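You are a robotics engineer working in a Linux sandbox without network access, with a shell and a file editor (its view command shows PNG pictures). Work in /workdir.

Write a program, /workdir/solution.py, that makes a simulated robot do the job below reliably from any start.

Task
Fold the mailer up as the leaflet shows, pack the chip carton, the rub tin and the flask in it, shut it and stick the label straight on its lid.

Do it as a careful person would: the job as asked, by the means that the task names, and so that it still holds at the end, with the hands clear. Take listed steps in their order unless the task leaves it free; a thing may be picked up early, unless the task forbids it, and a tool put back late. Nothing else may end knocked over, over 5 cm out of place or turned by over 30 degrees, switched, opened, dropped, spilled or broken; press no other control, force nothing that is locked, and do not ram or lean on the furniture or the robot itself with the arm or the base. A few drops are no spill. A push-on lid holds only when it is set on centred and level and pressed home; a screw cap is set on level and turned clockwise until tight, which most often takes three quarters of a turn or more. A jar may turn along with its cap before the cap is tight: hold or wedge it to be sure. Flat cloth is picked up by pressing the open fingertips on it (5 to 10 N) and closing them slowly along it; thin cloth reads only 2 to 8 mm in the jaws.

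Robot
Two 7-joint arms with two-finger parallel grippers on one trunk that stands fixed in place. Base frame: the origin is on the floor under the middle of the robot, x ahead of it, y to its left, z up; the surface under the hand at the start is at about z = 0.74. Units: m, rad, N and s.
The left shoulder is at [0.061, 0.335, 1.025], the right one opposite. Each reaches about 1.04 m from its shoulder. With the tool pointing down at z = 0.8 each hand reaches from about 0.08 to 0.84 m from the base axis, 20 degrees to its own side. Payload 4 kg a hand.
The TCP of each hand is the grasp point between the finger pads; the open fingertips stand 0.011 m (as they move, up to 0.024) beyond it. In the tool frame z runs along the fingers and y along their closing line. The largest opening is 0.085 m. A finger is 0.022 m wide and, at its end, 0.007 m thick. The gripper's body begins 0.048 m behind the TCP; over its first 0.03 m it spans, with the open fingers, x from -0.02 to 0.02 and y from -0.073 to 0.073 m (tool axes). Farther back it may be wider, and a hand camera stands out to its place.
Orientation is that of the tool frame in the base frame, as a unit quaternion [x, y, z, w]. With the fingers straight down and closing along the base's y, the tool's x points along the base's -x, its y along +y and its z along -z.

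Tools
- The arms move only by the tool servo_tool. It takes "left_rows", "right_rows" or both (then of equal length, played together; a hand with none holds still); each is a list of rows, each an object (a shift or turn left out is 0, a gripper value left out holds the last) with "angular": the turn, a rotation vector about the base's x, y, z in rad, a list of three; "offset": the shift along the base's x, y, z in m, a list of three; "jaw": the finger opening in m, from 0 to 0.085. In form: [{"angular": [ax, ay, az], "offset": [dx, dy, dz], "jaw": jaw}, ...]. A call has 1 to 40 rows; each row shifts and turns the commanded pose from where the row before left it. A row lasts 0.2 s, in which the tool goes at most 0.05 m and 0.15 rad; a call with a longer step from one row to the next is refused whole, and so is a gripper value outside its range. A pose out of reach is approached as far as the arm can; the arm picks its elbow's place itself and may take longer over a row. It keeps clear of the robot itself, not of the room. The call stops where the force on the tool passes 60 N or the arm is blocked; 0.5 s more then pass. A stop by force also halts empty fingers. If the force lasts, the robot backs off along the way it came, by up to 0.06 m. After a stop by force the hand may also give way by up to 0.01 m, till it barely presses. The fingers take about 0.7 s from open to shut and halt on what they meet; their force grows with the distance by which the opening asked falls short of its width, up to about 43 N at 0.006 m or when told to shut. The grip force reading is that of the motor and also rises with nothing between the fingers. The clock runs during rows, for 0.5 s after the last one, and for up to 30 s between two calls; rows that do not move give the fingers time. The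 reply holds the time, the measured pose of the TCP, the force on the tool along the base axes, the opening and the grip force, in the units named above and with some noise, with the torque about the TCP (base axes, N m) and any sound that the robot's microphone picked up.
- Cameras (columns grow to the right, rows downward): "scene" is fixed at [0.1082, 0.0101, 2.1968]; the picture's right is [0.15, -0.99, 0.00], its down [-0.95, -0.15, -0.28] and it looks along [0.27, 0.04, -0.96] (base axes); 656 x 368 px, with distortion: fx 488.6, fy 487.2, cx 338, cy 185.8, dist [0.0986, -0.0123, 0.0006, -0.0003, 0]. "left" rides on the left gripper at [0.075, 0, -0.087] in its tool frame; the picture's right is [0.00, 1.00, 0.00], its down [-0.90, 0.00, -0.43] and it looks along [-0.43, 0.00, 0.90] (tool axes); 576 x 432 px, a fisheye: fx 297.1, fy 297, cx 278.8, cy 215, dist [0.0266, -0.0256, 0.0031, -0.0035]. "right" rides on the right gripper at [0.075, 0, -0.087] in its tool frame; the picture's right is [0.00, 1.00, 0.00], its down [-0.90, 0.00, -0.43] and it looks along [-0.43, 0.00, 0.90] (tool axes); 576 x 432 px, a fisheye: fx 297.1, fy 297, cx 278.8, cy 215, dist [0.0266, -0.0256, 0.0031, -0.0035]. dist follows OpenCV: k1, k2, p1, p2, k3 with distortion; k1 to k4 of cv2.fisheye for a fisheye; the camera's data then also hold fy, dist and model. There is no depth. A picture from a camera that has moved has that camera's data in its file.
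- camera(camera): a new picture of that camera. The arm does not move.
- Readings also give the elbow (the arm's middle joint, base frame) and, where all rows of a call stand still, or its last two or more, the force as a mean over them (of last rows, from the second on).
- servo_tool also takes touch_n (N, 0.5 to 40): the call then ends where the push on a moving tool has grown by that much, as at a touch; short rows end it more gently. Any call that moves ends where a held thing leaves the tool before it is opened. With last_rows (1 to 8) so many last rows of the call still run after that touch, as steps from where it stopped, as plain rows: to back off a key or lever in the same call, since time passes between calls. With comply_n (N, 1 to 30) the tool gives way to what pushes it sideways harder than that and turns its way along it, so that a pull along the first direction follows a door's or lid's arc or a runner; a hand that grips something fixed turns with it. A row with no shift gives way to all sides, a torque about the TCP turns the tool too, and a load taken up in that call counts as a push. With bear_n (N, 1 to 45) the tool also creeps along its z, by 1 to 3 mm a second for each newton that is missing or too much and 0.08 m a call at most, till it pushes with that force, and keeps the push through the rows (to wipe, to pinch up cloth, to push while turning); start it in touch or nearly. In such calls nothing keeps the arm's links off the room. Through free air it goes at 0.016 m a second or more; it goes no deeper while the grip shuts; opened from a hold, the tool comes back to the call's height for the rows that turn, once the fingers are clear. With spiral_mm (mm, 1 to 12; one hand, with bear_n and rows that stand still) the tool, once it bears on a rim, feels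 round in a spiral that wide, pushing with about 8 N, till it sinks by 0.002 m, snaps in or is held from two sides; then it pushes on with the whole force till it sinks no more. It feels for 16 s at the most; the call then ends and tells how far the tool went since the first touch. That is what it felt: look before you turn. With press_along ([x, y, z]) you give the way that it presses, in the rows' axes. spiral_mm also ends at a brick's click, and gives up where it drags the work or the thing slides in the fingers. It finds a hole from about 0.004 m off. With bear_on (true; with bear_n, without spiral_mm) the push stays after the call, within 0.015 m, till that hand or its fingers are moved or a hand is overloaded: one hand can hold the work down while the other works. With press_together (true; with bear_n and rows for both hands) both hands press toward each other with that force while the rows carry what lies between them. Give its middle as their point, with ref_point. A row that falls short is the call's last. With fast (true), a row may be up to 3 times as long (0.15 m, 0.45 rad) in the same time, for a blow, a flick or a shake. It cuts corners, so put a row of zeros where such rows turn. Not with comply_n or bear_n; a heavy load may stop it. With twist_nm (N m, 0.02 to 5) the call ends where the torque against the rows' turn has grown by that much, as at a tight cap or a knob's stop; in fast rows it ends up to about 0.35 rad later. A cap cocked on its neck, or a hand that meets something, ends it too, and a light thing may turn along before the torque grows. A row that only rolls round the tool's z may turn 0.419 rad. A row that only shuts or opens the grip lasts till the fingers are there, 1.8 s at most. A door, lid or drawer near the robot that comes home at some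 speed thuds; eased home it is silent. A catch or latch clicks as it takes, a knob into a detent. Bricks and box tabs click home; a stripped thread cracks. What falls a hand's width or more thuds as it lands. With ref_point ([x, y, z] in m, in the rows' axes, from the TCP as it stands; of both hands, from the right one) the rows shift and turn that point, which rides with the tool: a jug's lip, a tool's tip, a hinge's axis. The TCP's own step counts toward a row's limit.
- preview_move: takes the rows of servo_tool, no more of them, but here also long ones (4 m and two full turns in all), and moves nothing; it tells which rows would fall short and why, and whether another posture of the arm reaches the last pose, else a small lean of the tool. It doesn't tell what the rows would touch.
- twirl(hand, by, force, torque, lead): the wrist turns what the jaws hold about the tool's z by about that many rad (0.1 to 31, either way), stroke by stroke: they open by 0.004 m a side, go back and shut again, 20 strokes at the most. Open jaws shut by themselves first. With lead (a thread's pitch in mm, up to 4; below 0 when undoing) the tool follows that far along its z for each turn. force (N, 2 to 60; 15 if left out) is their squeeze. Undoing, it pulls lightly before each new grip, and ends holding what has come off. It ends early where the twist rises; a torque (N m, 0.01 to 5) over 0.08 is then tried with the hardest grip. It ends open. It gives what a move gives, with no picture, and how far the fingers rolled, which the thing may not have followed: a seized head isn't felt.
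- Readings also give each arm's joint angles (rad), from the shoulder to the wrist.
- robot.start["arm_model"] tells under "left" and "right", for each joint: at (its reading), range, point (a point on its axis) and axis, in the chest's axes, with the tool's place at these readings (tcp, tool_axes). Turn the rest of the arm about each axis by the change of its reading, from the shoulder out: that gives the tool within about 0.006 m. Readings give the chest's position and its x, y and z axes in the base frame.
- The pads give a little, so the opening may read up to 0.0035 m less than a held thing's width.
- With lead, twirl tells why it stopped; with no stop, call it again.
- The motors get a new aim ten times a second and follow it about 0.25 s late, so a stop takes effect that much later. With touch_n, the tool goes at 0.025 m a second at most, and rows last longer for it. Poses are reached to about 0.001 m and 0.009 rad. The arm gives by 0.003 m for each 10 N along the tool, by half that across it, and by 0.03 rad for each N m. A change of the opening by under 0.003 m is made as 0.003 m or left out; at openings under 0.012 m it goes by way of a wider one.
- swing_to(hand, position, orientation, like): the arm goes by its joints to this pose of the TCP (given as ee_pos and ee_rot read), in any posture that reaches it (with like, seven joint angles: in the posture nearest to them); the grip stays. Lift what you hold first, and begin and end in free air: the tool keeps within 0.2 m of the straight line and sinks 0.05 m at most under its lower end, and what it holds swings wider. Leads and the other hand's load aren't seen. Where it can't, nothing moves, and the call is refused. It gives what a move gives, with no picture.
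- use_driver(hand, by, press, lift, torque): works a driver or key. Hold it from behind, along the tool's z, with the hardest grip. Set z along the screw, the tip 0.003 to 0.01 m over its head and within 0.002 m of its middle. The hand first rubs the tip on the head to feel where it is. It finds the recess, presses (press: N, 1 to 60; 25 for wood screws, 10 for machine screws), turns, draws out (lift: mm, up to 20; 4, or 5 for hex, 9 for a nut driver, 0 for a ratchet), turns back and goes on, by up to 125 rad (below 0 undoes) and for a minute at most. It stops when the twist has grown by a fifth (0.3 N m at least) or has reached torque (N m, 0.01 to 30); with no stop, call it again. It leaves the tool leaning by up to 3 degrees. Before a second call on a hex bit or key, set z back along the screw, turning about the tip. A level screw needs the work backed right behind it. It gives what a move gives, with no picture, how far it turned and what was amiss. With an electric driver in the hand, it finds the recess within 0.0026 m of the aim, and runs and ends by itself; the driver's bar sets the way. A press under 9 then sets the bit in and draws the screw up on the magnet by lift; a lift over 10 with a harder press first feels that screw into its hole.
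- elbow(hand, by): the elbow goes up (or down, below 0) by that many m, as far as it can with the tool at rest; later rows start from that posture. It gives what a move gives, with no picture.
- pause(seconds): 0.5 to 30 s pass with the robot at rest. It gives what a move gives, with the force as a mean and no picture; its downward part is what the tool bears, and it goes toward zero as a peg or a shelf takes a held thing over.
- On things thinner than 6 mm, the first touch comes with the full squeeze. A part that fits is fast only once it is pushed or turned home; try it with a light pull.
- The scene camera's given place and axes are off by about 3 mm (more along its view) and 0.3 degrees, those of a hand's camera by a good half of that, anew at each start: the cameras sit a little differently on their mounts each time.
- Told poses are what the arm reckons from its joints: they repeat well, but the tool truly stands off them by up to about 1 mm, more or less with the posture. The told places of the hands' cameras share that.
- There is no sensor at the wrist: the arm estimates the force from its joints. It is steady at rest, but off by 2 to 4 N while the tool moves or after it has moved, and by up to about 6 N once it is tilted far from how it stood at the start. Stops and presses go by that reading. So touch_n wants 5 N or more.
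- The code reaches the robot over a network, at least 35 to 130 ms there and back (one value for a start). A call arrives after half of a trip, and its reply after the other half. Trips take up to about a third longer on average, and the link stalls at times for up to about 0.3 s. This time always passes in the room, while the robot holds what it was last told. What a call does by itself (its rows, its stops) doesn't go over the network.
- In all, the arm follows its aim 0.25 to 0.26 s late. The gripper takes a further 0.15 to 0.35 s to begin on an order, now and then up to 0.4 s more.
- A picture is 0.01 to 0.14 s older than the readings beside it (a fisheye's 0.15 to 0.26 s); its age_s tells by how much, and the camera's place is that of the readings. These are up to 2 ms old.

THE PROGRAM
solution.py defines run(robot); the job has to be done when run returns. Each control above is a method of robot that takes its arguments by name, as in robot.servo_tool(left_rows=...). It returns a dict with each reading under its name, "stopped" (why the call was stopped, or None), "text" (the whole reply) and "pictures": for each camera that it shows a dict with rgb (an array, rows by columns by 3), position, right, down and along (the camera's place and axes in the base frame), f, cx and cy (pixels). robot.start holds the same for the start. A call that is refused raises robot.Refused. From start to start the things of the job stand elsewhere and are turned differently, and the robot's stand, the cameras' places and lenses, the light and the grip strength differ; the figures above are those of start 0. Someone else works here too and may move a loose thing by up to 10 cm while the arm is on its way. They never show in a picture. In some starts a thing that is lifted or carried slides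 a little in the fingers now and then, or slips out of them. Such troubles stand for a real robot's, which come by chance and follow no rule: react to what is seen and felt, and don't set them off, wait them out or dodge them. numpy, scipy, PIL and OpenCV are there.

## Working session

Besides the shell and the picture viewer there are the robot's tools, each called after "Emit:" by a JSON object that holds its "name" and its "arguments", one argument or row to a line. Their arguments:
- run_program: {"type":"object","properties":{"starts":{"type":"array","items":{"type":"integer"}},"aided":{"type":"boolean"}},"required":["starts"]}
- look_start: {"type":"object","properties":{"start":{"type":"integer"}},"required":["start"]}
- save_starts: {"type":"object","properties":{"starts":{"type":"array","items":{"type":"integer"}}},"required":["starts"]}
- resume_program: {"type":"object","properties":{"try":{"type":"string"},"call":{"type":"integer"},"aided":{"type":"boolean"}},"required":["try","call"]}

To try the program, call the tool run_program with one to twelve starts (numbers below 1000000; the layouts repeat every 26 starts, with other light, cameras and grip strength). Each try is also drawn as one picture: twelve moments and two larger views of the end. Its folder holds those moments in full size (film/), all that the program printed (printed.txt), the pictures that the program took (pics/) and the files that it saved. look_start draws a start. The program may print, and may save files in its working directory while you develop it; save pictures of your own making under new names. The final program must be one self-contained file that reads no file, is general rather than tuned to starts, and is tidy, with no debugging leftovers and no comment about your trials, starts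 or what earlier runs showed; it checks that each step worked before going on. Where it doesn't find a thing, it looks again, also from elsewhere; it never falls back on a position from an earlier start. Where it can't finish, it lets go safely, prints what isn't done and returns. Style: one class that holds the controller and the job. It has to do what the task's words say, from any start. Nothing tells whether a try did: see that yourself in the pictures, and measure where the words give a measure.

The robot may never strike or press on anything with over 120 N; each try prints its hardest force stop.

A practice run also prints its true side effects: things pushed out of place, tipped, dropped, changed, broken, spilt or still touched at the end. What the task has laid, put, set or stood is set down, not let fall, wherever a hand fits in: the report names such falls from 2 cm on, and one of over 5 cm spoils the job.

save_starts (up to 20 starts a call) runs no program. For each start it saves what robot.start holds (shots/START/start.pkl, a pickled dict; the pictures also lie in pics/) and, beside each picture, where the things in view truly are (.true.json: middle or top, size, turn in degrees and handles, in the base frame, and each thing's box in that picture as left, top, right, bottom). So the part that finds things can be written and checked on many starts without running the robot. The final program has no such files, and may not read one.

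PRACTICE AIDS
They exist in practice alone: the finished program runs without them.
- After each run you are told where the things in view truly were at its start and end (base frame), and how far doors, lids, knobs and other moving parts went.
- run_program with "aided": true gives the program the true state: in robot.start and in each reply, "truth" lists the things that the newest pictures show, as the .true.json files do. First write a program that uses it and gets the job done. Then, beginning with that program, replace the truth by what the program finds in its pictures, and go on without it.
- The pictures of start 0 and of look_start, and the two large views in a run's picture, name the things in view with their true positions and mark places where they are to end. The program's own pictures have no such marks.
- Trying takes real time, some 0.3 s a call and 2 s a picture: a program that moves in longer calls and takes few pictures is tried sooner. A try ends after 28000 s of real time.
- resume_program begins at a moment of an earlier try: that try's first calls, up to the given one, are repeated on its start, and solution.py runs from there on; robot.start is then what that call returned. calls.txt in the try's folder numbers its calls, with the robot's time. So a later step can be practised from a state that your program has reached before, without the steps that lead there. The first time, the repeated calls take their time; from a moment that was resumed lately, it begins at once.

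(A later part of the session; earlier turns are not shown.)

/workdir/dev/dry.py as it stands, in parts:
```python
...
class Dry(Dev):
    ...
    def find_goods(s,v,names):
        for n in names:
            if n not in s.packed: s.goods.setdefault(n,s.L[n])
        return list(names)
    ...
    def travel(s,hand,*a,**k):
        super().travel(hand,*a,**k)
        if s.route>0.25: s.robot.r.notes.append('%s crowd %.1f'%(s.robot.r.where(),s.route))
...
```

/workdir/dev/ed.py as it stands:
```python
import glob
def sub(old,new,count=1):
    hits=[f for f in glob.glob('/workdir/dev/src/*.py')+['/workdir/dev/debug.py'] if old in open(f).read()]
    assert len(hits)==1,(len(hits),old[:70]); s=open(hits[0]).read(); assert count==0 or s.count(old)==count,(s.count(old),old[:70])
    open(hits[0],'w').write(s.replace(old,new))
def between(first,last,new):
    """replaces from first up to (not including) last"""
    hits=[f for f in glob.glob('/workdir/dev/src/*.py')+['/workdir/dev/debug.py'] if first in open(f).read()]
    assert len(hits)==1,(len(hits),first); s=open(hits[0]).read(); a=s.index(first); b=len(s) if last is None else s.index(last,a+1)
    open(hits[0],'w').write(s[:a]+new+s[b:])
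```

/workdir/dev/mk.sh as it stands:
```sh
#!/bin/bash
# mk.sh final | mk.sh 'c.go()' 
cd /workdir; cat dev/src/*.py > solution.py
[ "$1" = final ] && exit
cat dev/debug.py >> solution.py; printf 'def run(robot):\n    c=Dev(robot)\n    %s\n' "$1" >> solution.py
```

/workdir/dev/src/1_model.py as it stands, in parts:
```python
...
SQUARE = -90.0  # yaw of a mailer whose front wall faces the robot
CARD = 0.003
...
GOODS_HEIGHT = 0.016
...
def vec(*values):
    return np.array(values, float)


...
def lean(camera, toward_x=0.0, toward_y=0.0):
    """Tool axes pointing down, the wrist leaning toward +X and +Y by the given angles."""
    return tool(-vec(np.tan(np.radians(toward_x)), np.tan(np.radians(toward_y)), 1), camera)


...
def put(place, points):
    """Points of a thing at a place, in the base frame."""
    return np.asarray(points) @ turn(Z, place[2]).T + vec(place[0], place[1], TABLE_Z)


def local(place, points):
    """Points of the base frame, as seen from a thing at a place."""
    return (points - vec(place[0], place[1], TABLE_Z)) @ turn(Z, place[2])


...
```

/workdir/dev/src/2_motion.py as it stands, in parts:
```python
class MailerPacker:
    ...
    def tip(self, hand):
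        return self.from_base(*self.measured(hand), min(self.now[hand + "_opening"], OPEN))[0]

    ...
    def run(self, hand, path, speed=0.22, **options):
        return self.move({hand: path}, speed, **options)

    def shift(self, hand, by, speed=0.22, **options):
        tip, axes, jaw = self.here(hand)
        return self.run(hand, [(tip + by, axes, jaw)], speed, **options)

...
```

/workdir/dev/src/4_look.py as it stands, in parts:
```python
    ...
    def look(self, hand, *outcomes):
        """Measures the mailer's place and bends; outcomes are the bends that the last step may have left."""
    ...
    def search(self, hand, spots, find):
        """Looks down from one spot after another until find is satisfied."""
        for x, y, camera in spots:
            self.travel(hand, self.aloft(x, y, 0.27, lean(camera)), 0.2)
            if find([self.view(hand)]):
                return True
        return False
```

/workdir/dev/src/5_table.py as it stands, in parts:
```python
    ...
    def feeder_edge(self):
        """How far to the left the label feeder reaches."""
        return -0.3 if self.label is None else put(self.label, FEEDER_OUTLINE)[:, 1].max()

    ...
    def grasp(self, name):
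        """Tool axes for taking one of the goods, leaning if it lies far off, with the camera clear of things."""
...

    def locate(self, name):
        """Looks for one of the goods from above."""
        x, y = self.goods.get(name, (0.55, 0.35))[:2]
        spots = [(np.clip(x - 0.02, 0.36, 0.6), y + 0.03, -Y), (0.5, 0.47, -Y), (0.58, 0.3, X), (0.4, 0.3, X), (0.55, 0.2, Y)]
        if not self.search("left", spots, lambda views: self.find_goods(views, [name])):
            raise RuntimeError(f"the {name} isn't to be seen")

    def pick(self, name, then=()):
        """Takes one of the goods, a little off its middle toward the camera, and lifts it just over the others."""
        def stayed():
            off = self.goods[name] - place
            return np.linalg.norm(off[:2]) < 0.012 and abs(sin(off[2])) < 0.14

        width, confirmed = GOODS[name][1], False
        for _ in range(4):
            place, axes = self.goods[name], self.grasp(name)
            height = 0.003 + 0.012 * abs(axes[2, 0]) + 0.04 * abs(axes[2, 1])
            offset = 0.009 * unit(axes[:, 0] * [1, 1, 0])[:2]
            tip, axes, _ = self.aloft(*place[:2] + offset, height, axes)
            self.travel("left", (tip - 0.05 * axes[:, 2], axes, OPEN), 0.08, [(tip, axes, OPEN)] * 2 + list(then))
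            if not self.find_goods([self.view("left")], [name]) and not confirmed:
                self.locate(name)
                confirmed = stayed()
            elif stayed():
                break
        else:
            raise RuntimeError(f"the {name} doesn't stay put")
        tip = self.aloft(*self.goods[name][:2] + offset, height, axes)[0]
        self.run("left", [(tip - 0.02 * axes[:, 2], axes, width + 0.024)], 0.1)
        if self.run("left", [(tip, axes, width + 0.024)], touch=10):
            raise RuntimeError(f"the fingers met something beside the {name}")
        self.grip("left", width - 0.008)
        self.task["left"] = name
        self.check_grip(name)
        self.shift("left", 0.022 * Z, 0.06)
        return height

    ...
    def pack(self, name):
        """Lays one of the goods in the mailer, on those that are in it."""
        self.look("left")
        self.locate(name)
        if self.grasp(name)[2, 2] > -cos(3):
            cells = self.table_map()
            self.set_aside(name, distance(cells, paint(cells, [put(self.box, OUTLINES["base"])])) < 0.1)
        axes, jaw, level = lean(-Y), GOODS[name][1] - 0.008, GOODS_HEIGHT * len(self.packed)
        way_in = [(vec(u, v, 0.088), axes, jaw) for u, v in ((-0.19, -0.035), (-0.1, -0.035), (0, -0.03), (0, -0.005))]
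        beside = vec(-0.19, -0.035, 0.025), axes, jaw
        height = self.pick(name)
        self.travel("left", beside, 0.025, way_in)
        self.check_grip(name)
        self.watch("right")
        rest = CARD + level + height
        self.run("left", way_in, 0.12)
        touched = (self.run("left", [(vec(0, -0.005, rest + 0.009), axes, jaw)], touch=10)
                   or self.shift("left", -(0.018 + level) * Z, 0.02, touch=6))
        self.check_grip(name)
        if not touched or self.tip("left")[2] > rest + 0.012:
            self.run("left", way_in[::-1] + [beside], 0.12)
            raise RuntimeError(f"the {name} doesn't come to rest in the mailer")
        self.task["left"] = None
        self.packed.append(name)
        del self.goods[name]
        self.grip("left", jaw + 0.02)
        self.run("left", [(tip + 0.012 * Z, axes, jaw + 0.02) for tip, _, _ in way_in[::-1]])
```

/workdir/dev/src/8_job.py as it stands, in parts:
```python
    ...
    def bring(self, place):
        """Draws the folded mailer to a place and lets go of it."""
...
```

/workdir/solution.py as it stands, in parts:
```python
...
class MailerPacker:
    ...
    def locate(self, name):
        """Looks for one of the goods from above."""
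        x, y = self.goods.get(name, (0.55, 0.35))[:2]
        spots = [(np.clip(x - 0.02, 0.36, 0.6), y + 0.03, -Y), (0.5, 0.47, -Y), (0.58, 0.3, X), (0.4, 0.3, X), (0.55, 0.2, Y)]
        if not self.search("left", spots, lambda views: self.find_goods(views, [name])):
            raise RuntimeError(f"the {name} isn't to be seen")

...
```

```bash
cd /workdir/dev; for r in 067_start38 068_start52 068_start37; do echo "# $r"; n=$(grep -n "left the tool\|slipp" /workdir/runs/$r/log.txt | grep -v "roll_side\|seat\|crease\|lift_side\|shut\|wing" | head -3 | cut -d: -f1); for k in $n; do sed -n "$((k-2)),$((k+5))p" /workdir/runs/$r/log.txt | cut -c1-230; echo ..; done; done | head -70; sed -n 88,156p src/2_motion.py
```

```text
# 067_start38
386 814s travel<pack l(-191,-35,26) F(1,2,-1) o55.4  
  FIT watch [388] 481,-30,-90 err (-0.2,0.1,-0.5) share 0.95 m-12050  0.1s
389 817s pack<act l(-168,-35,88) F(-1,2,-1) o46.8 !! stopped in row 5 (left hand): the held thing left the tool; the commanded pose is now the measured one 
TROUBLE stopped in row 5 (left hand): the held thing left the tool; the commanded pose is now the measured one
390 818s let_go<recover l(-167,-35,91) F(-0,1,-1) o60.8  
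391 819s let_go<recover l(-168,-34,151) F(2,0,1) o60.8  
== pack the rub tin @391 818.8s
392 821s travel<post l(-141,-20,200) F(0,1,1)  
..
  FIT watch [388] 481,-30,-90 err (-0.2,0.1,-0.5) share 0.95 m-12050  0.1s
389 817s pack<act l(-168,-35,88) F(-1,2,-1) o46.8 !! stopped in row 5 (left hand): the held thing left the tool; the commanded pose is now the measured one 
TROUBLE stopped in row 5 (left hand): the held thing left the tool; the commanded pose is now the measured one
390 818s let_go<recover l(-167,-35,91) F(-0,1,-1) o60.8  
391 819s let_go<recover l(-168,-34,151) F(2,0,1) o60.8  
== pack the rub tin @391 818.8s
392 821s travel<post l(-141,-20,200) F(0,1,1)  
  FIT look [394, 396] 481,-31,-90 err (0.7,-0.4,-0.2) share 0.91 m-34724 l=0/0 0.1s
..
# 068_start52
396 863s pick<pack l(-471,145,0) F(-0,-1,5) o45.9  
397 864s pick<pack l(-471,144,18) F(-1,0,-1) o45.9  | held(-10,1,14,-0)
398 868s travel<pack l(-187,-35,23) F(-1,-0,-2) o35.4 !! stopped in row 18 (left hand): the held thing left the tool; the commanded pose is now the measured one | held(-11,1,38,-0)
TROUBLE stopped in row 18 (left hand): the held thing left the tool; the commanded pose is now the measured one
399 869s let_go<recover l(-187,-35,25) F(-1,-0,-2) o49.3  
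400 870s let_go<recover l(-188,-34,85) F(-1,-0,-2) o49.3  
== pack the flask @400 870.2s
401 879s travel<post l(-145,-23,193) F(-1,0,-2)  
..
397 864s pick<pack l(-471,144,18) F(-1,0,-1) o45.9  | held(-10,1,14,-0)
398 868s travel<pack l(-187,-35,23) F(-1,-0,-2) o35.4 !! stopped in row 18 (left hand): the held thing left the tool; the commanded pose is now the measured one | held(-11,1,38,-0)
TROUBLE stopped in row 18 (left hand): the held thing left the tool; the commanded pose is now the measured one
399 869s let_go<recover l(-187,-35,25) F(-1,-0,-2) o49.3  
400 870s let_go<recover l(-188,-34,85) F(-1,-0,-2) o49.3  
== pack the flask @400 870.2s
401 879s travel<post l(-145,-23,193) F(-1,0,-2)  
402 880s travel<post l(-140,-21,199) F(-2,-1,0)  
..
# 068_start37
329 663s pick<pack l(-527,-11,1) F(1,-1,7) o52.0  
330 664s pick<pack l(-527,-12,18) F(2,0,-0) o51.7  | held(-7,0,13,-0)
331 668s travel<pack l(-296,-28,24) F(1,-0,0) o44.5 !! stopped in row 18 (left hand): the held thing left the tool; the commanded pose is now the measured one | held(-44,22,38,-0)
TROUBLE stopped in row 18 (left hand): the held thing left the tool; the commanded pose is now the measured one
332 669s let_go<recover l(-295,-29,27) F(1,1,-0) o58.5  
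333 670s let_go<recover l(-296,-29,87) F(2,-0,0) o58.5  
== pack the chip carton @333 669.6s
334 678s travel<post l(-141,-18,201) F(-1,-0,-1)  
..
330 664s pick<pack l(-527,-12,18) F(2,0,-0) o51.7  | held(-7,0,13,-0)
331 668s travel<pack l(-296,-28,24) F(1,-0,0) o44.5 !! stopped in row 18 (left hand): the held thing left the tool; the commanded pose is now the measured one | held(-44,22,38,-0)
TROUBLE stopped in row 18 (left hand): the held thing left the tool; the commanded pose is now the measured one
332 669s let_go<recover l(-295,-29,27) F(1,1,-0) o58.5  
333 670s let_go<recover l(-296,-29,87) F(2,-0,0) o58.5  
== pack the chip carton @333 669.6s
334 678s travel<post l(-141,-18,201) F(-1,-0,-1)  
  FIT look [336, 338] 481,19,-90 err (-1.0,0.5,0.1) share 0.92 m-40198 l=0/0 0.1s
..

    # Moving

    def note(self, reply):
        self.now = reply
        self.sounds += " ".join(re.findall("heard:.*", reply["text"]))

    def pause(self, seconds):
        self.note(self.robot.pause(seconds=seconds))

    def sync(self, hand):
        """Takes the aim to be where the hand is."""
        self.aim[hand] = self.measured(hand)[0], self.aim[hand][1]

    def waypoints(self, hand, path, speed, spin):
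        """A path cut into steps of one row each, as TCP positions, axes and openings in the base frame."""
        points = [(*self.aim[hand], self.jaw[hand])]
        for pose in path:
            (start, axes, jaw), (goal, goal_axes) = points[-1], self.to_base(pose)
            twist = rotvec(goal_axes @ axes.T)
            rows = int(max(np.linalg.norm(goal - start) / speed, np.linalg.norm(twist) / spin) / 0.2 - 1e-6) + 1
            points += [(start + t * (goal - start), Rotation.from_rotvec(t * twist).as_matrix() @ axes,
                        jaw + t * (pose[2] - jaw)) for t in np.arange(1, rows + 1) / rows]
        return points[1:]

    def move(self, paths, speed=0.22, spin=0.7, touch=None):
        """Takes hands along paths. Returns whether a touch ended it; any other stop is an error."""
        queues = {hand: self.waypoints(hand, path, speed, spin) for hand, path in paths.items()}
        length = max(map(len, queues.values()))
        queues = {hand: queue + queue[-1:] * (length - len(queue)) for hand, queue in queues.items()}
        done = repeats = 0
        while done < length:
            call = {"touch_n": touch} if touch else {}
            for hand, queue in queues.items():
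                rows = call[hand + "_rows"] = []
                for position, axes, jaw in queue[done:done + 40]:
                    offset, twist = position - self.aim[hand][0], rotvec(axes @ self.aim[hand][1].T)
                    offset /= max(1, np.linalg.norm(offset) / 0.049)
                    twist /= max(1, np.linalg.norm(twist) / 0.149)
                    rows.append({"offset": offset.tolist(), "angular": twist.tolist(), "jaw": min(max(jaw, 0), OPEN)})
                    self.aim[hand] = (self.aim[hand][0] + offset,
                                      Rotation.from_rotvec(twist).as_matrix() @ self.aim[hand][1])
                    self.jaw[hand] = rows[-1]["jaw"]
            self.note(self.robot.servo_tool(**call))
            stop = self.now["stopped"] or ("a pose is out of reach" if "out of reach" in self.now["text"] else "")
            if not stop:
                done += 40
                continue
            for hand in SIDES:
                self.aim[hand] = self.measured(hand)
            if "as much as was asked" in stop:
                return True
            if "left the tool" not in stop or any(self.task[hand] in CARRIED for hand in paths):
                raise RuntimeError(stop)
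            done += int(re.search(r"row (\d+)", stop).group(1))
            if done >= length and repeats < 2:
                done, repeats = length - 1, repeats + 1
        return False

    def run(self, hand, path, speed=0.22, **options):
        return self.move({hand: path}, speed, **options)

    def shift(self, hand, by, speed=0.22, **options):
        tip, axes, jaw = self.here(hand)
        return self.run(hand, [(tip + by, axes, jaw)], speed, **options)

    def grip(self, hand, jaw):
        self.note(self.robot.servo_tool(**{hand + "_rows": [{"jaw": jaw}]}))
        self.jaw[hand] = jaw
```

```bash
cd /workdir/dev; python - <<'E'
from ed import *
between('''    def locate(self, name):''','''    def pick(''','''    def spot(self, name):
        """Looks for one of the goods on the table, from one place after another."""
        x, y = self.goods.get(name, (0.55, 0.35))[:2]
        spots = [(np.clip(x - 0.02, 0.36, 0.6), max(y + 0.03, self.box[1] + 0.17), -Y),
                 (0.5, 0.47, -Y), (0.58, 0.3, X), (0.4, 0.3, X), (0.55, 0.2, Y)]
        return self.search("left", spots, lambda views: self.find_goods(views, [name]))

    def locate(self, name):
        if not self.spot(name):
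            raise RuntimeError(f"the {name} isn't to be seen")

''')
sub('''        self.look("left")
        self.locate(name)
        if self.grasp(name)''','''        self.look("left")
        if not self.spot(name):
            return self.pat_down(name)
        u, v, _ = local(self.box, put(self.goods[name], np.zeros(3)))
        if u > -0.18 and abs(v) < 0.12:
            self.bring(vec(self.box[0], max(self.box[1] - u - 0.21, self.feeder_edge() + 0.16), SQUARE))
        if self.grasp(name)''')
sub("rest + 0.012:","rest + 0.016:")
sub('''        self.run("left", [(tip + 0.012 * Z, axes, jaw + 0.02) for tip, _, _ in way_in[::-1]])
''','''        self.run("left", [(tip + 0.012 * Z, axes, jaw + 0.02) for tip, _, _ in way_in[::-1]])

    def pat_down(self, name):
        """Feels in the mailer for one of the goods that has slipped out above it, and presses it flat."""
        u, v, _ = local(self.box, put(self.goods.get(name, np.zeros(3)), np.zeros(3)))
        if abs(u) > 0.13 or abs(v) > 0.07:
            raise RuntimeError(f"the {name} isn't to be seen")
        u, below = max(u, -0.055), GOODS_HEIGHT * len(self.packed)
        for v in (-0.04, -0.005):
            above = vec(u, v, 0.11), lean(-Y), 0.0
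            self.travel("left", above, 0.11)
            self.shift("left", -0.1 * Z, touch=8)
            height = self.tip("left")[2] - CARD
            self.run("left", [above])
        if not below * (u > -0.02) + 0.008 < height < below + 2 * GOODS_HEIGHT:
            raise RuntimeError(f"the {name} isn't felt lying in the mailer")
        self.packed.append(name)
        del self.goods[name]
''')
E
./mk.sh 'c.go(0,9)'; OMP_NUM_THREADS=1 timeout 500 python dry.py 0 9 0 14 | grep -v Trying
```

```text
0 919s cpu21 slides 1 aside 0 skew 60 swings 7 
14 973s cpu24 slides 2 aside 2 skew 60 swings 7 
```

```bash
cd /workdir/dev; python - <<'E'
from ed import *
sub('''[(np.clip(x - 0.02, 0.36, 0.6), max(y + 0.03, self.box[1] + 0.17), -Y),
                 (0.5, 0.47, -Y), (0.58, 0.3, X), (0.4, 0.3, X), (0.55, 0.2, Y)]''','''[(np.clip(x - 0.02, 0.36, 0.6), y + 0.03, -Y), (0.5, 0.47, -Y), (0.58, 0.3, X), (0.4, 0.3, X),
                 (0.55, 0.2, Y)]''')
E
./mk.sh 'c.go(0,9)'; python -c "import ast;ast.parse(open('/workdir/solution.py').read())"
```

```text
(no output)
```

Emit:
{"name": "run_program", "arguments": {
  "starts": [71,67,78,66,56,46,48,49,50,29,31,39],
  "aided": true
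}}

```text
start 71: the program ran to its end; ended at 1253 s after 571 calls; force stops 0; side effects: none; picture: runs/070_start71/film.png
truly, at the start (base frame, m): mailer middle [0.505, -0.181, 0.741], turned 64.0 degrees; chip carton middle [0.424, 0.209, 0.748], turned -95.0 degrees; mailer inside top [0.501, -0.179, 0.743], turned 64.0 degrees; rub tin middle [0.333, 0.291, 0.748], turned -93.0 degrees; flask middle [0.526, 0.316, 0.748], turned 84.0 degrees; label middle [0.335, -0.494, 0.815], turned -77.0 degrees; mailer back wall middle [0.42, -0.139, 0.741], turned to -0.0 degrees (shut 90.0, open 0.0); mailer left back ear middle [0.368, -0.249, 0.741], turned to 0.0 degrees (shut 90.0, open 0.0); mailer right inner wall middle [0.598, 0.009, 0.741], turned to 0.0 degrees (shut 90.0, open 0.0); mailer lid middle [0.337, -0.098, 0.741], turned to -0.0 degrees (shut 90.0, open 0.0); mailer left outer wall middle [0.446, -0.301, 0.741], turned to -0.0 degrees (shut 90.0, open 0.0); mailer right lid wing middle [0.387, 0.004, 0.741], turned to 0.0 degrees (shut 90.0, open 0.0); mailer right back ear middle [0.475, -0.031, 0.741], turned to 0.0 degrees (shut 90.0, open 0.0); mailer left lid wing middle [0.287, -0.2, 0.741], turned to 0.0 degrees (shut 90.0, open 0.0); mailer right wall top middle [0.581, -0.025, 0.741], turned to 0.0 degrees (shut 90.0, open 0.0); mailer left wall top middle [0.429, -0.336, 0.741], turned to 0.0 degrees (shut 90.0, open 0.0)
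truly, at the end (base frame, m): label middle [0.531, 0.072, 0.812], turned -90.0 degrees; mailer left wall top middle [0.531, 0.193, 0.813], turned to 80.2 degrees (shut 90.0, open 0.0); mailer right wall top middle [0.529, 0.003, 0.813], turned to 80.8 degrees (shut 90.0, open 0.0); mailer left outer wall middle [0.531, 0.197, 0.777], turned to 89.7 degrees (shut 90.0, open 0.0); mailer right outer wall middle [0.529, 0.0, 0.777], turned to 89.7 degrees (shut 90.0, open 0.0); mailer left inner wall middle [0.531, 0.19, 0.779], turned to 99.1 degrees (shut 90.0, open 0.0); mailer right inner wall middle [0.529, 0.007, 0.779], turned to 98.6 degrees (shut 90.0, open 0.0); mailer left lid wing middle [0.532, 0.181, 0.784], turned to 100.0 degrees (shut 90.0, open 0.0); mailer right lid wing middle [0.531, 0.016, 0.784], turned to 100.1 degrees (shut 90.0, open 0.0); leaflet middle [0.799, -0.179, 0.873], turned -106.0 degrees; mailer lid middle [0.531, 0.098, 0.81], turned to 91.5 degrees (shut 90.0, open 0.0); mailer front wall middle [0.471, 0.099, 0.777], turned to 89.4 degrees (shut 90.0, open 0.0); mailer tuck flap middle [0.474, 0.099, 0.776], turned to 88.1 degrees (shut 90.0, open 0.0); mailer back wall middle [0.589, 0.098, 0.777], turned to 90.8 degrees (shut 90.0, open 0.0); label feeder middle [0.369, -0.486, 0.777], turned -77.0 degrees; tumbler middle [0.88, 0.42, 0.786], turned -50.0 degrees
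truly, parts that move: mailer back wall turns from 90 (shut) to 0 (open) degrees: -0 at the start, -0.1 to 158.2 on the way, 90.8 at the end; mailer left back ear turns from 90 (shut) to 0 (open) degrees: 0 at the start, -63.7 to 149.4 on the way, 89.5 at the end; mailer right inner wall turns from 90 (shut) to 0 (open) degrees: 0 at the start, 0 to 106.8 on the way, 98.6 at the end; mailer lid turns from 90 (shut) to 0 (open) degrees: -0 at the start, -0.8 to 91.5 on the way, 91.5 at the end; mailer left outer wall turns from 90 (shut) to 0 (open) degrees: -0 at the start, -0 to 90.4 on the way, 89.7 at the end; mailer right lid wing turns from 90 (shut) to 0 (open) degrees: 0 at the start, 0 to 172 on the way, 100.1 at the end; mailer right back ear turns from 90 (shut) to 0 (open) degrees: 0 at the start, -63.7 to 151.4 on the way, 89.5 at the end; mailer left lid wing turns from 90 (shut) to 0 (open) degrees: 0 at the start, 0 to 172 on the way, 100 at the end

start 67: the program ran to its end; ended at 1517 s after 666 calls; force stops 1, the hardest at 66 N; side effects: none; picture: runs/070_start67/film.png
truly, at the start (base frame, m): mailer middle [0.635, 0.078, 0.741], turned 91.0 degrees; chip carton middle [0.542, 0.399, 0.748], turned 175.0 degrees; mailer inside top [0.631, 0.078, 0.743], turned 91.0 degrees; rub tin middle [0.461, 0.301, 0.748], turned 111.0 degrees; flask middle [0.789, 0.342, 0.748], turned -11.0 degrees; label middle [0.474, -0.415, 0.815], turned -75.0 degrees; mailer right inner wall middle [0.633, 0.289, 0.741], turned to 0.0 degrees (shut 90.0, open 0.0); mailer right wall top middle [0.634, 0.251, 0.741], turned to 0.0 degrees (shut 90.0, open 0.0); mailer right back ear middle [0.541, 0.198, 0.741], turned to 0.0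 degrees (shut 90.0, open 0.0); mailer right outer wall middle [0.634, 0.212, 0.741], turned to -0.0 degrees (shut 90.0, open 0.0); mailer right lid wing middle [0.447, 0.189, 0.741], turned to 0.0 degrees (shut 90.0, open 0.0); mailer right front ear middle [0.727, 0.2, 0.741], turned to -0.0 degrees (shut 90.0, open 0.0); mailer left lid wing middle [0.449, -0.038, 0.741], turned to 0.0 degrees (shut 90.0, open 0.0); mailer left back ear middle [0.544, -0.044, 0.741], turned to 0.0 degrees (shut 90.0, open 0.0); mailer back wall middle [0.541, 0.077, 0.741], turned to -0.0 degrees (shut 90.0, open 0.0); mailer lid middle [0.448, 0.076, 0.741], turned to -0.0 degrees (shut 90.0, open 0.0)
truly, at the end (base frame, m): mailer middle [0.534, 0.1, 0.741], turned -89.0 degrees; label middle [0.534, 0.076, 0.812], turned -89.0 degrees; mailer right wall top middle [0.535, 0.005, 0.813], turned to 81.1 degrees (shut 90.0, open 0.0); mailer left wall top middle [0.533, 0.195, 0.813], turned to 78.7 degrees (shut 90.0, open 0.0); mailer right outer wall middle [0.535, 0.001, 0.777], turned to 89.7 degrees (shut 90.0, open 0.0); mailer left outer wall middle [0.533, 0.198, 0.777], turned to 89.7 degrees (shut 90.0, open 0.0); mailer right inner wall middle [0.535, 0.009, 0.779], turned to 98.2 degrees (shut 90.0, open 0.0); mailer left inner wall middle [0.534, 0.191, 0.779], turned to 100.6 degrees (shut 90.0, open 0.0); mailer right lid wing middle [0.537, 0.018, 0.784], turned to 100.4 degrees (shut 90.0, open 0.0); label feeder middle [0.508, -0.406, 0.777], turned -75.0 degrees; mailer lid middle [0.535, 0.1, 0.81], turned to 91.5 degrees (shut 90.0, open 0.0); mailer front wall middle [0.475, 0.099, 0.777], turned to 89.4 degrees (shut 90.0, open 0.0); mailer tuck flap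 middle [0.478, 0.099, 0.776], turned to 88.1 degrees (shut 90.0, open 0.0); mailer back wall middle [0.593, 0.1, 0.777], turned to 90.8 degrees (shut 90.0, open 0.0)
truly, parts that move: mailer right inner wall turns from 90 (shut) to 0 (open) degrees: 0 at the start, 0 to 110.6 on the way, 98.2 at the end; mailer right wall top turns from 90 (shut) to 0 (open) degrees: 0 at the start, -0.9 to 98.8 on the way, 81.1 at the end; mailer right back ear turns from 90 (shut) to 0 (open) degrees: 0 at the start, -67.5 to 149.6 on the way, 89.5 at the end; mailer right outer wall turns from 90 (shut) to 0 (open) degrees: -0 at the start, -1.8 to 90.3 on the way, 89.7 at the end; mailer right lid wing turns from 90 (shut) to 0 (open) degrees: 0 at the start, 0 to 172 on the way, 100.4 at the end; mailer right front ear turns from 90 (shut) to 0 (open) degrees: -0 at the start, -66 to 153.5 on the way, 89.5 at the end; mailer left lid wing turns from 90 (shut) to 0 (open) degrees: 0 at the start, 0 to 172 on the way, 100.2 at the end; mailer left back ear turns from 90 (shut) to 0 (open) degrees: 0 at the start, -67.5 to 147.1 on the way, 89.5 at the end
Trying to roll the left side over: stopped in row 1 (left hand): the force on the tool passed its limit at 66 N (the readings are from after the stop); the commanded pose is now the measured one
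Trying to roll the left side over: the left side isn't between the fingers

start 78: the program ran to its end; ended at 1076 s after 496 calls; force stops 0; side effects: none; picture: runs/070_start78/film.png
truly, at the start (base frame, m): mailer middle [0.407, 0.144, 0.741], turned -90.0 degrees; chip carton middle [0.7, 0.331, 0.748], turned 56.0 degrees; mailer inside top [0.411, 0.144, 0.743], turned -90.0 degrees; rub tin middle [0.433, 0.473, 0.748], turned -138.0 degrees; flask middle [0.624, 0.475, 0.748], turned 126.0 degrees; label middle [0.418, -0.3, 0.815], turned -84.0 degrees; mailer right wall top middle [0.406, -0.028, 0.741], turned to 0.0 degrees (shut 90.0, open 0.0); mailer right inner wall middle [0.406, -0.067, 0.741], turned to 0.0 degrees (shut 90.0, open 0.0); mailer right outer wall middle [0.406, 0.01, 0.741], turned to -0.0 degrees (shut 90.0, open 0.0); mailer right back ear middle [0.5, 0.022, 0.741], turned to 0.0 degrees (shut 90.0, open 0.0); mailer right lid wing middle [0.594, 0.029, 0.741], turned to 0.0 degrees (shut 90.0, open 0.0); mailer right front ear middle [0.313, 0.024, 0.741], turned to -0.0 degrees (shut 90.0, open 0.0); mailer back wall middle [0.502, 0.144, 0.741], turned to -0.0 degrees (shut 90.0, open 0.0); mailer left inner wall middle [0.409, 0.356, 0.741], turned to 0.0 degrees (shut 90.0, open 0.0); label feeder middle [0.453, -0.296, 0.777], turned -84.0 degrees; mailer left wall top middle [0.409, 0.317, 0.741], turned to 0.0 degrees (shut 90.0, open 0.0)
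truly, at the end (base frame, m): mailer middle [0.537, 0.1, 0.741], turned -92.0 degrees; label middle [0.536, 0.074, 0.812], turned -92.0 degrees; label feeder middle [0.453, -0.296, 0.777], turned -84.0 degrees; mailer right wall top middle [0.535, 0.005, 0.813], turned to 81.3 degrees (shut 90.0, open 0.0); mailer left wall top middle [0.54, 0.195, 0.813], turned to 80.3 degrees (shut 90.0, open 0.0); mailer left outer wall middle [0.54, 0.199, 0.777], turned to 89.7 degrees (shut 90.0, open 0.0); mailer right outer wall middle [0.534, 0.002, 0.777], turned to 89.7 degrees (shut 90.0, open 0.0); mailer left inner wall middle [0.539, 0.191, 0.779], turned to 99.0 degrees (shut 90.0, open 0.0); mailer right inner wall middle [0.535, 0.009, 0.779], turned to 98.1 degrees (shut 90.0, open 0.0); mailer left lid wing middle [0.541, 0.182, 0.784], turned to 100.1 degrees (shut 90.0, open 0.0); mailer right lid wing middle [0.536, 0.018, 0.784], turned to 100.3 degrees (shut 90.0, open 0.0); mailer lid middle [0.538, 0.1, 0.81], turned to 91.5 degrees (shut 90.0, open 0.0); mailer front wall middle [0.478, 0.102, 0.777], turned to 89.4 degrees (shut 90.0, open 0.0); mailer tuck flap middle [0.481, 0.102, 0.776], turned to 88.1 degrees (shut 90.0, open 0.0); mailer back wall middle [0.595, 0.099, 0.777], turned to 90.8 degrees (shut 90.0, open 0.0); leaflet middle [0.892, -0.039, 0.873], turned -84.0 degrees
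truly, parts that move: mailer right wall top turns from 90 (shut) to 0 (open) degrees: 0 at the start, -0.9 to 99.6 on the way, 81.3 at the end; mailer right inner wall turns from 90 (shut) to 0 (open) degrees: 0 at the start, 0 to 110.9 on the way, 98.1 at the end; mailer right outer wall turns from 90 (shut) to 0 (open) degrees: -0 at the start, -1.6 to 90.3 on the way, 89.7 at the end; mailer right back ear turns from 90 (shut) to 0 (open) degrees: 0 at the start, -68 to 151.7 on the way, 89.5 at the end; mailer right lid wing turns from 90 (shut) to 0 (open) degrees: 0 at the start, 0 to 172 on the way, 100.3 at the end; mailer right front ear turns from 90 (shut) to 0 (open) degrees: -0 at the start, -70.7 to 153.3 on the way, 89.5 at the end; mailer back wall turns from 90 (shut) to 0 (open) degrees: -0 at the start, -0 to 159.2 on the way, 90.8 at the end; mailer left inner wall turns from 90 (shut) to 0 (open) degrees: 0 at the start, 0 to 111.6 on the way, 99 at the end

start 66: the program ran to its end; ended at 1238 s after 583 calls; force stops 0; side effects: none; picture: runs/070_start66/film.png
truly, at the start (base frame, m): mailer middle [0.505, 0.007, 0.741], turned -101.0 degrees; chip carton middle [0.51, 0.434, 0.748], turned -110.0 degrees; mailer inside top [0.508, 0.007, 0.743], turned -101.0 degrees; rub tin middle [0.697, 0.426, 0.748], turned -172.0 degrees; flask middle [0.671, 0.29, 0.748], turned -45.0 degrees; label middle [0.66, -0.255, 0.815], turned -75.0 degrees; mailer right outer wall middle [0.48, -0.124, 0.741], turned to -0.0 degrees (shut 90.0, open 0.0); mailer right front ear middle [0.391, -0.095, 0.741], turned to -0.0 degrees (shut 90.0, open 0.0); mailer right wall top middle [0.473, -0.163, 0.741], turned to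 0.0 degrees (shut 90.0, open 0.0); mailer left inner wall middle [0.543, 0.215, 0.741], turned to 0.0 degrees (shut 90.0, open 0.0); mailer right inner wall middle [0.466, -0.2, 0.741], turned to 0.0 degrees (shut 90.0, open 0.0); mailer right back ear middle [0.574, -0.129, 0.741], turned to 0.0 degrees (shut 90.0, open 0.0); mailer front wall middle [0.412, 0.025, 0.741], turned to 0.0 degrees (shut 90.0, open 0.0); mailer left wall top middle [0.536, 0.177, 0.741], turned to 0.0 degrees (shut 90.0, open 0.0); mailer back wall middle [0.598, -0.01, 0.741], turned to -0.0 degrees (shut 90.0, open 0.0); mailer left front ear middle [0.435, 0.144, 0.741], turned to -0.0 degrees (shut 90.0, open 0.0)
truly, at the end (base frame, m): label middle [0.538, 0.099, 0.812], turned -90.0 degrees; mailer right wall top middle [0.538, 0.03, 0.813], turned to 79.4 degrees (shut 90.0, open 0.0); mailer left wall top middle [0.539, 0.22, 0.813], turned to 80.2 degrees (shut 90.0, open 0.0); label feeder middle [0.694, -0.246, 0.777], turned -75.0 degrees; mailer right outer wall middle [0.538, 0.026, 0.777], turned to 89.7 degrees (shut 90.0, open 0.0); mailer left outer wall middle [0.539, 0.223, 0.777], turned to 89.7 degrees (shut 90.0, open 0.0); mailer right inner wall middle [0.538, 0.034, 0.779], turned to 100.0 degrees (shut 90.0, open 0.0); mailer left inner wall middle [0.539, 0.216, 0.779], turned to 99.1 degrees (shut 90.0, open 0.0); mailer right lid wing middle [0.54, 0.043, 0.784], turned to 100.2 degrees (shut 90.0, open 0.0); mailer left lid wing middle [0.541, 0.207, 0.784], turned to 100.2 degrees (shut 90.0, open 0.0); mailer lid middle [0.539, 0.125, 0.81], turned to 91.5 degrees (shut 90.0, open 0.0); mailer front wall middle [0.479, 0.125, 0.777], turned to 89.4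 degrees (shut 90.0, open 0.0); mailer tuck flap middle [0.482, 0.125, 0.776], turned to 88.1 degrees (shut 90.0, open 0.0); mailer back wall middle [0.597, 0.125, 0.777], turned to 90.8 degrees (shut 90.0, open 0.0)
truly, parts that move: mailer right outer wall turns from 90 (shut) to 0 (open) degrees: -0 at the start, -1 to 90.4 on the way, 89.7 at the end; mailer right front ear turns from 90 (shut) to 0 (open) degrees: -0 at the start, -61.9 to 155.2 on the way, 89.5 at the end; mailer right wall top turns from 90 (shut) to 0 (open) degrees: 0 at the start, -0.9 to 81 on the way, 79.4 at the end; mailer left inner wall turns from 90 (shut) to 0 (open) degrees: 0 at the start, 0 to 111.3 on the way, 99.1 at the end; mailer right inner wall turns from 90 (shut) to 0 (open) degrees: 0 at the start, 0 to 137.4 on the way, 100 at the end; mailer right back ear turns from 90 (shut) to 0 (open) degrees: 0 at the start, -67.4 to 150.7 on the way, 89.5 at the end; mailer front wall turns from 90 (shut) to 0 (open) degrees: 0 at the start, 0 to 158.3 on the way, 89.4 at the end; mailer left wall top turns from 90 (shut) to 0 (open) degrees: 0 at the start, -0.7 to 92.1 on the way, 80.2 at the end

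start 56: the program ran to its end; ended at 1151 s after 509 calls; force stops 0; side effects: none; picture: runs/070_start56/film.png
truly, at the start (base frame, m): mailer middle [0.528, -0.062, 0.741], turned -130.0 degrees; chip carton middle [0.697, 0.254, 0.748], turned -51.0 degrees; mailer inside top [0.531, -0.065, 0.743], turned -130.0 degrees; rub tin middle [0.398, 0.31, 0.748], turned 2.0 degrees; flask middle [0.585, 0.297, 0.748], turned -66.0 degrees; label middle [0.405, -0.372, 0.815], turned -86.0 degrees; mailer right outer wall middle [0.441, -0.164, 0.741], turned to -0.0 degrees (shut 90.0, open 0.0); mailer right front ear middle [0.378, -0.095, 0.741], turned to -0.0 degrees (shut 90.0, open 0.0); mailer right wall top middle [0.416, -0.194, 0.741], turned to 0.0 degrees (shut 90.0, open 0.0); mailer right inner wall middle [0.391, -0.223, 0.741], turned to 0.0 degrees (shut 90.0, open 0.0); mailer right back ear middle [0.52, -0.215, 0.741], turned to 0.0 degrees (shut 90.0, open 0.0); mailer front wall middle [0.456, -0.001, 0.741], turned to 0.0 degrees (shut 90.0, open 0.0); mailer left front ear middle [0.535, 0.091, 0.741], turned to -0.0 degrees (shut 90.0, open 0.0); mailer back wall middle [0.6, -0.123, 0.741], turned to -0.0 degrees (shut 90.0, open 0.0); label feeder middle [0.439, -0.369, 0.777], turned -86.0 degrees; mailer right lid wing middle [0.597, -0.27, 0.741], turned to 0.0 degrees (shut 90.0, open 0.0)
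truly, at the end (base frame, m): label middle [0.535, 0.075, 0.812], turned -90.0 degrees; mailer left wall top middle [0.536, 0.196, 0.813], turned to 90.3 degrees (shut 90.0, open 0.0); mailer right wall top middle [0.535, 0.006, 0.813], turned to 81.2 degrees (shut 90.0, open 0.0); label feeder middle [0.439, -0.369, 0.777], turned -86.0 degrees; mailer left outer wall middle [0.536, 0.199, 0.777], turned to 89.6 degrees (shut 90.0, open 0.0); mailer right outer wall middle [0.535, 0.002, 0.777], turned to 89.7 degrees (shut 90.0, open 0.0); mailer right inner wall middle [0.535, 0.009, 0.779], turned to 98.2 degrees (shut 90.0, open 0.0); mailer left inner wall middle [0.536, 0.192, 0.778], turned to 89.1 degrees (shut 90.0, open 0.0); mailer left lid wing middle [0.537, 0.183, 0.784], turned to 99.7 degrees (shut 90.0, open 0.0); mailer right lid wing middle [0.537, 0.018, 0.784], turned to 100.2 degrees (shut 90.0, open 0.0); mailer lid middle [0.536, 0.101, 0.81], turned to 91.5 degrees (shut 90.0, open 0.0); mailer front wall middle [0.476, 0.101, 0.777], turned to 89.4 degrees (shut 90.0, open 0.0); mailer tuck flap middle [0.479, 0.101, 0.776], turned to 88.1 degrees (shut 90.0, open 0.0); mailer back wall middle [0.594, 0.101, 0.777], turned to 90.8 degrees (shut 90.0, open 0.0); leaflet middle [0.934, -0.175, 0.873], turned -88.0 degrees
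truly, parts that move: mailer right outer wall turns from 90 (shut) to 0 (open) degrees: -0 at the start, -0.1 to 90.3 on the way, 89.7 at the end; mailer right front ear turns from 90 (shut) to 0 (open) degrees: -0 at the start, -68.2 to 154.6 on the way, 89.5 at the end; mailer right wall top turns from 90 (shut) to 0 (open) degrees: 0 at the start, -0.9 to 98.5 on the way, 81.2 at the end; mailer right inner wall turns from 90 (shut) to 0 (open) degrees: 0 at the start, -0.1 to 108 on the way, 98.2 at the end; mailer right back ear turns from 90 (shut) to 0 (open) degrees: 0 at the start, -65.5 to 150.5 on the way, 89.5 at the end; mailer front wall turns from 90 (shut) to 0 (open) degrees: 0 at the start, 0 to 160.7 on the way, 89.4 at the end; mailer left front ear turns from 90 (shut) to 0 (open) degrees: -0 at the start, -68.2 to 154.1 on the way, 89.5 at the end; mailer back wall turns from 90 (shut) to 0 (open) degrees: -0 at the start, -0.1 to 159.2 on the way, 90.8 at the end

start 46: the program ran to its end; ended at 1376 s after 659 calls; force stops 0; side effects: none; picture: runs/070_start46/film.png
truly, at the start (base frame, m): mailer middle [0.525, 0.121, 0.741], turned -11.0 degrees; chip carton middle [0.369, 0.475, 0.748], turned -160.0 degrees; mailer inside top [0.526, 0.125, 0.743], turned -11.0 degrees; rub tin middle [0.362, 0.324, 0.748], turned 67.0 degrees; flask middle [0.525, 0.553, 0.748], turned 104.0 degrees; label middle [0.551, -0.197, 0.815], turned -91.0 degrees; mailer left front ear middle [0.389, 0.052, 0.741], turned to -0.0 degrees (shut 90.0, open 0.0); mailer left outer wall middle [0.394, 0.146, 0.741], turned to -0.0 degrees (shut 90.0, open 0.0); mailer left wall top middle [0.356, 0.154, 0.741], turned to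 0.0 degrees (shut 90.0, open 0.0); mailer front wall middle [0.508, 0.029, 0.741], turned to 0.0 degrees (shut 90.0, open 0.0); mailer left inner wall middle [0.318, 0.161, 0.741], turned to 0.0 degrees (shut 90.0, open 0.0); mailer tuck flap middle [0.578, 0.393, 0.741], turned to -0.0 degrees (shut 90.0, open 0.0); mailer left back ear middle [0.424, 0.235, 0.741], turned to 0.0 degrees (shut 90.0, open 0.0); mailer left lid wing middle [0.449, 0.327, 0.741], turned to 0.0 degrees (shut 90.0, open 0.0); mailer lid middle [0.561, 0.305, 0.741], turned to -0.0 degrees (shut 90.0, open 0.0); mailer back wall middle [0.543, 0.214, 0.741], turned to -0.0 degrees (shut 90.0, open 0.0)
truly, at the end (base frame, m): label middle [0.535, 0.14, 0.812], turned -91.0 degrees; label feeder middle [0.586, -0.198, 0.777], turned -91.0 degrees; mailer right wall top middle [0.533, 0.071, 0.813], turned to 81.3 degrees (shut 90.0, open 0.0); mailer left wall top middle [0.538, 0.262, 0.813], turned to 79.4 degrees (shut 90.0, open 0.0); mailer right outer wall middle [0.533, 0.068, 0.777], turned to 89.7 degrees (shut 90.0, open 0.0); mailer left outer wall middle [0.538, 0.265, 0.777], turned to 89.7 degrees (shut 90.0, open 0.0); mailer right inner wall middle [0.533, 0.075, 0.779], turned to 98.1 degrees (shut 90.0, open 0.0); mailer left inner wall middle [0.538, 0.258, 0.779], turned to 99.9 degrees (shut 90.0, open 0.0); mailer right lid wing middle [0.535, 0.084, 0.784], turned to 100.2 degrees (shut 90.0, open 0.0); mailer lid middle [0.536, 0.166, 0.81], turned to 91.5 degrees (shut 90.0, open 0.0); mailer front wall middle [0.476, 0.168, 0.777], turned to 89.4 degrees (shut 90.0, open 0.0); mailer tuck flap middle [0.479, 0.168, 0.776], turned to 88.1 degrees (shut 90.0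, open 0.0); mailer back wall middle [0.594, 0.165, 0.777], turned to 90.8 degrees (shut 90.0, open 0.0); leaflet middle [0.891, 0.086, 0.873], turned -97.0 degrees
truly, parts that move: mailer left front ear turns from 90 (shut) to 0 (open) degrees: -0 at the start, -65.1 to 151.7 on the way, 89.5 at the end; mailer left outer wall turns from 90 (shut) to 0 (open) degrees: -0 at the start, -0 to 90.4 on the way, 89.7 at the end; mailer left wall top turns from 90 (shut) to 0 (open) degrees: 0 at the start, -0.7 to 91 on the way, 79.4 at the end; mailer front wall turns from 90 (shut) to 0 (open) degrees: 0 at the start, -0.3 to 159.5 on the way, 89.4 at the end; mailer left inner wall turns from 90 (shut) to 0 (open) degrees: 0 at the start, 0 to 111 on the way, 99.9 at the end; mailer tuck flap turns from 90 (shut) to 0 (open) degrees: -0 at the start, -0.5 to 114.4 on the way, 88.1 at the end; mailer left back ear turns from 90 (shut) to 0 (open) degrees: 0 at the start, -64.5 to 149.3 on the way, 89.5 at the end; mailer left lid wing turns from 90 (shut) to 0 (open) degrees: 0 at the start, 0 to 172 on the way, 100.1 at the end

start 48: the program ran to its end; ended at 1327 s after 647 calls; force stops 1, the hardest at 62 N; side effects: none; picture: runs/070_start48/film.png
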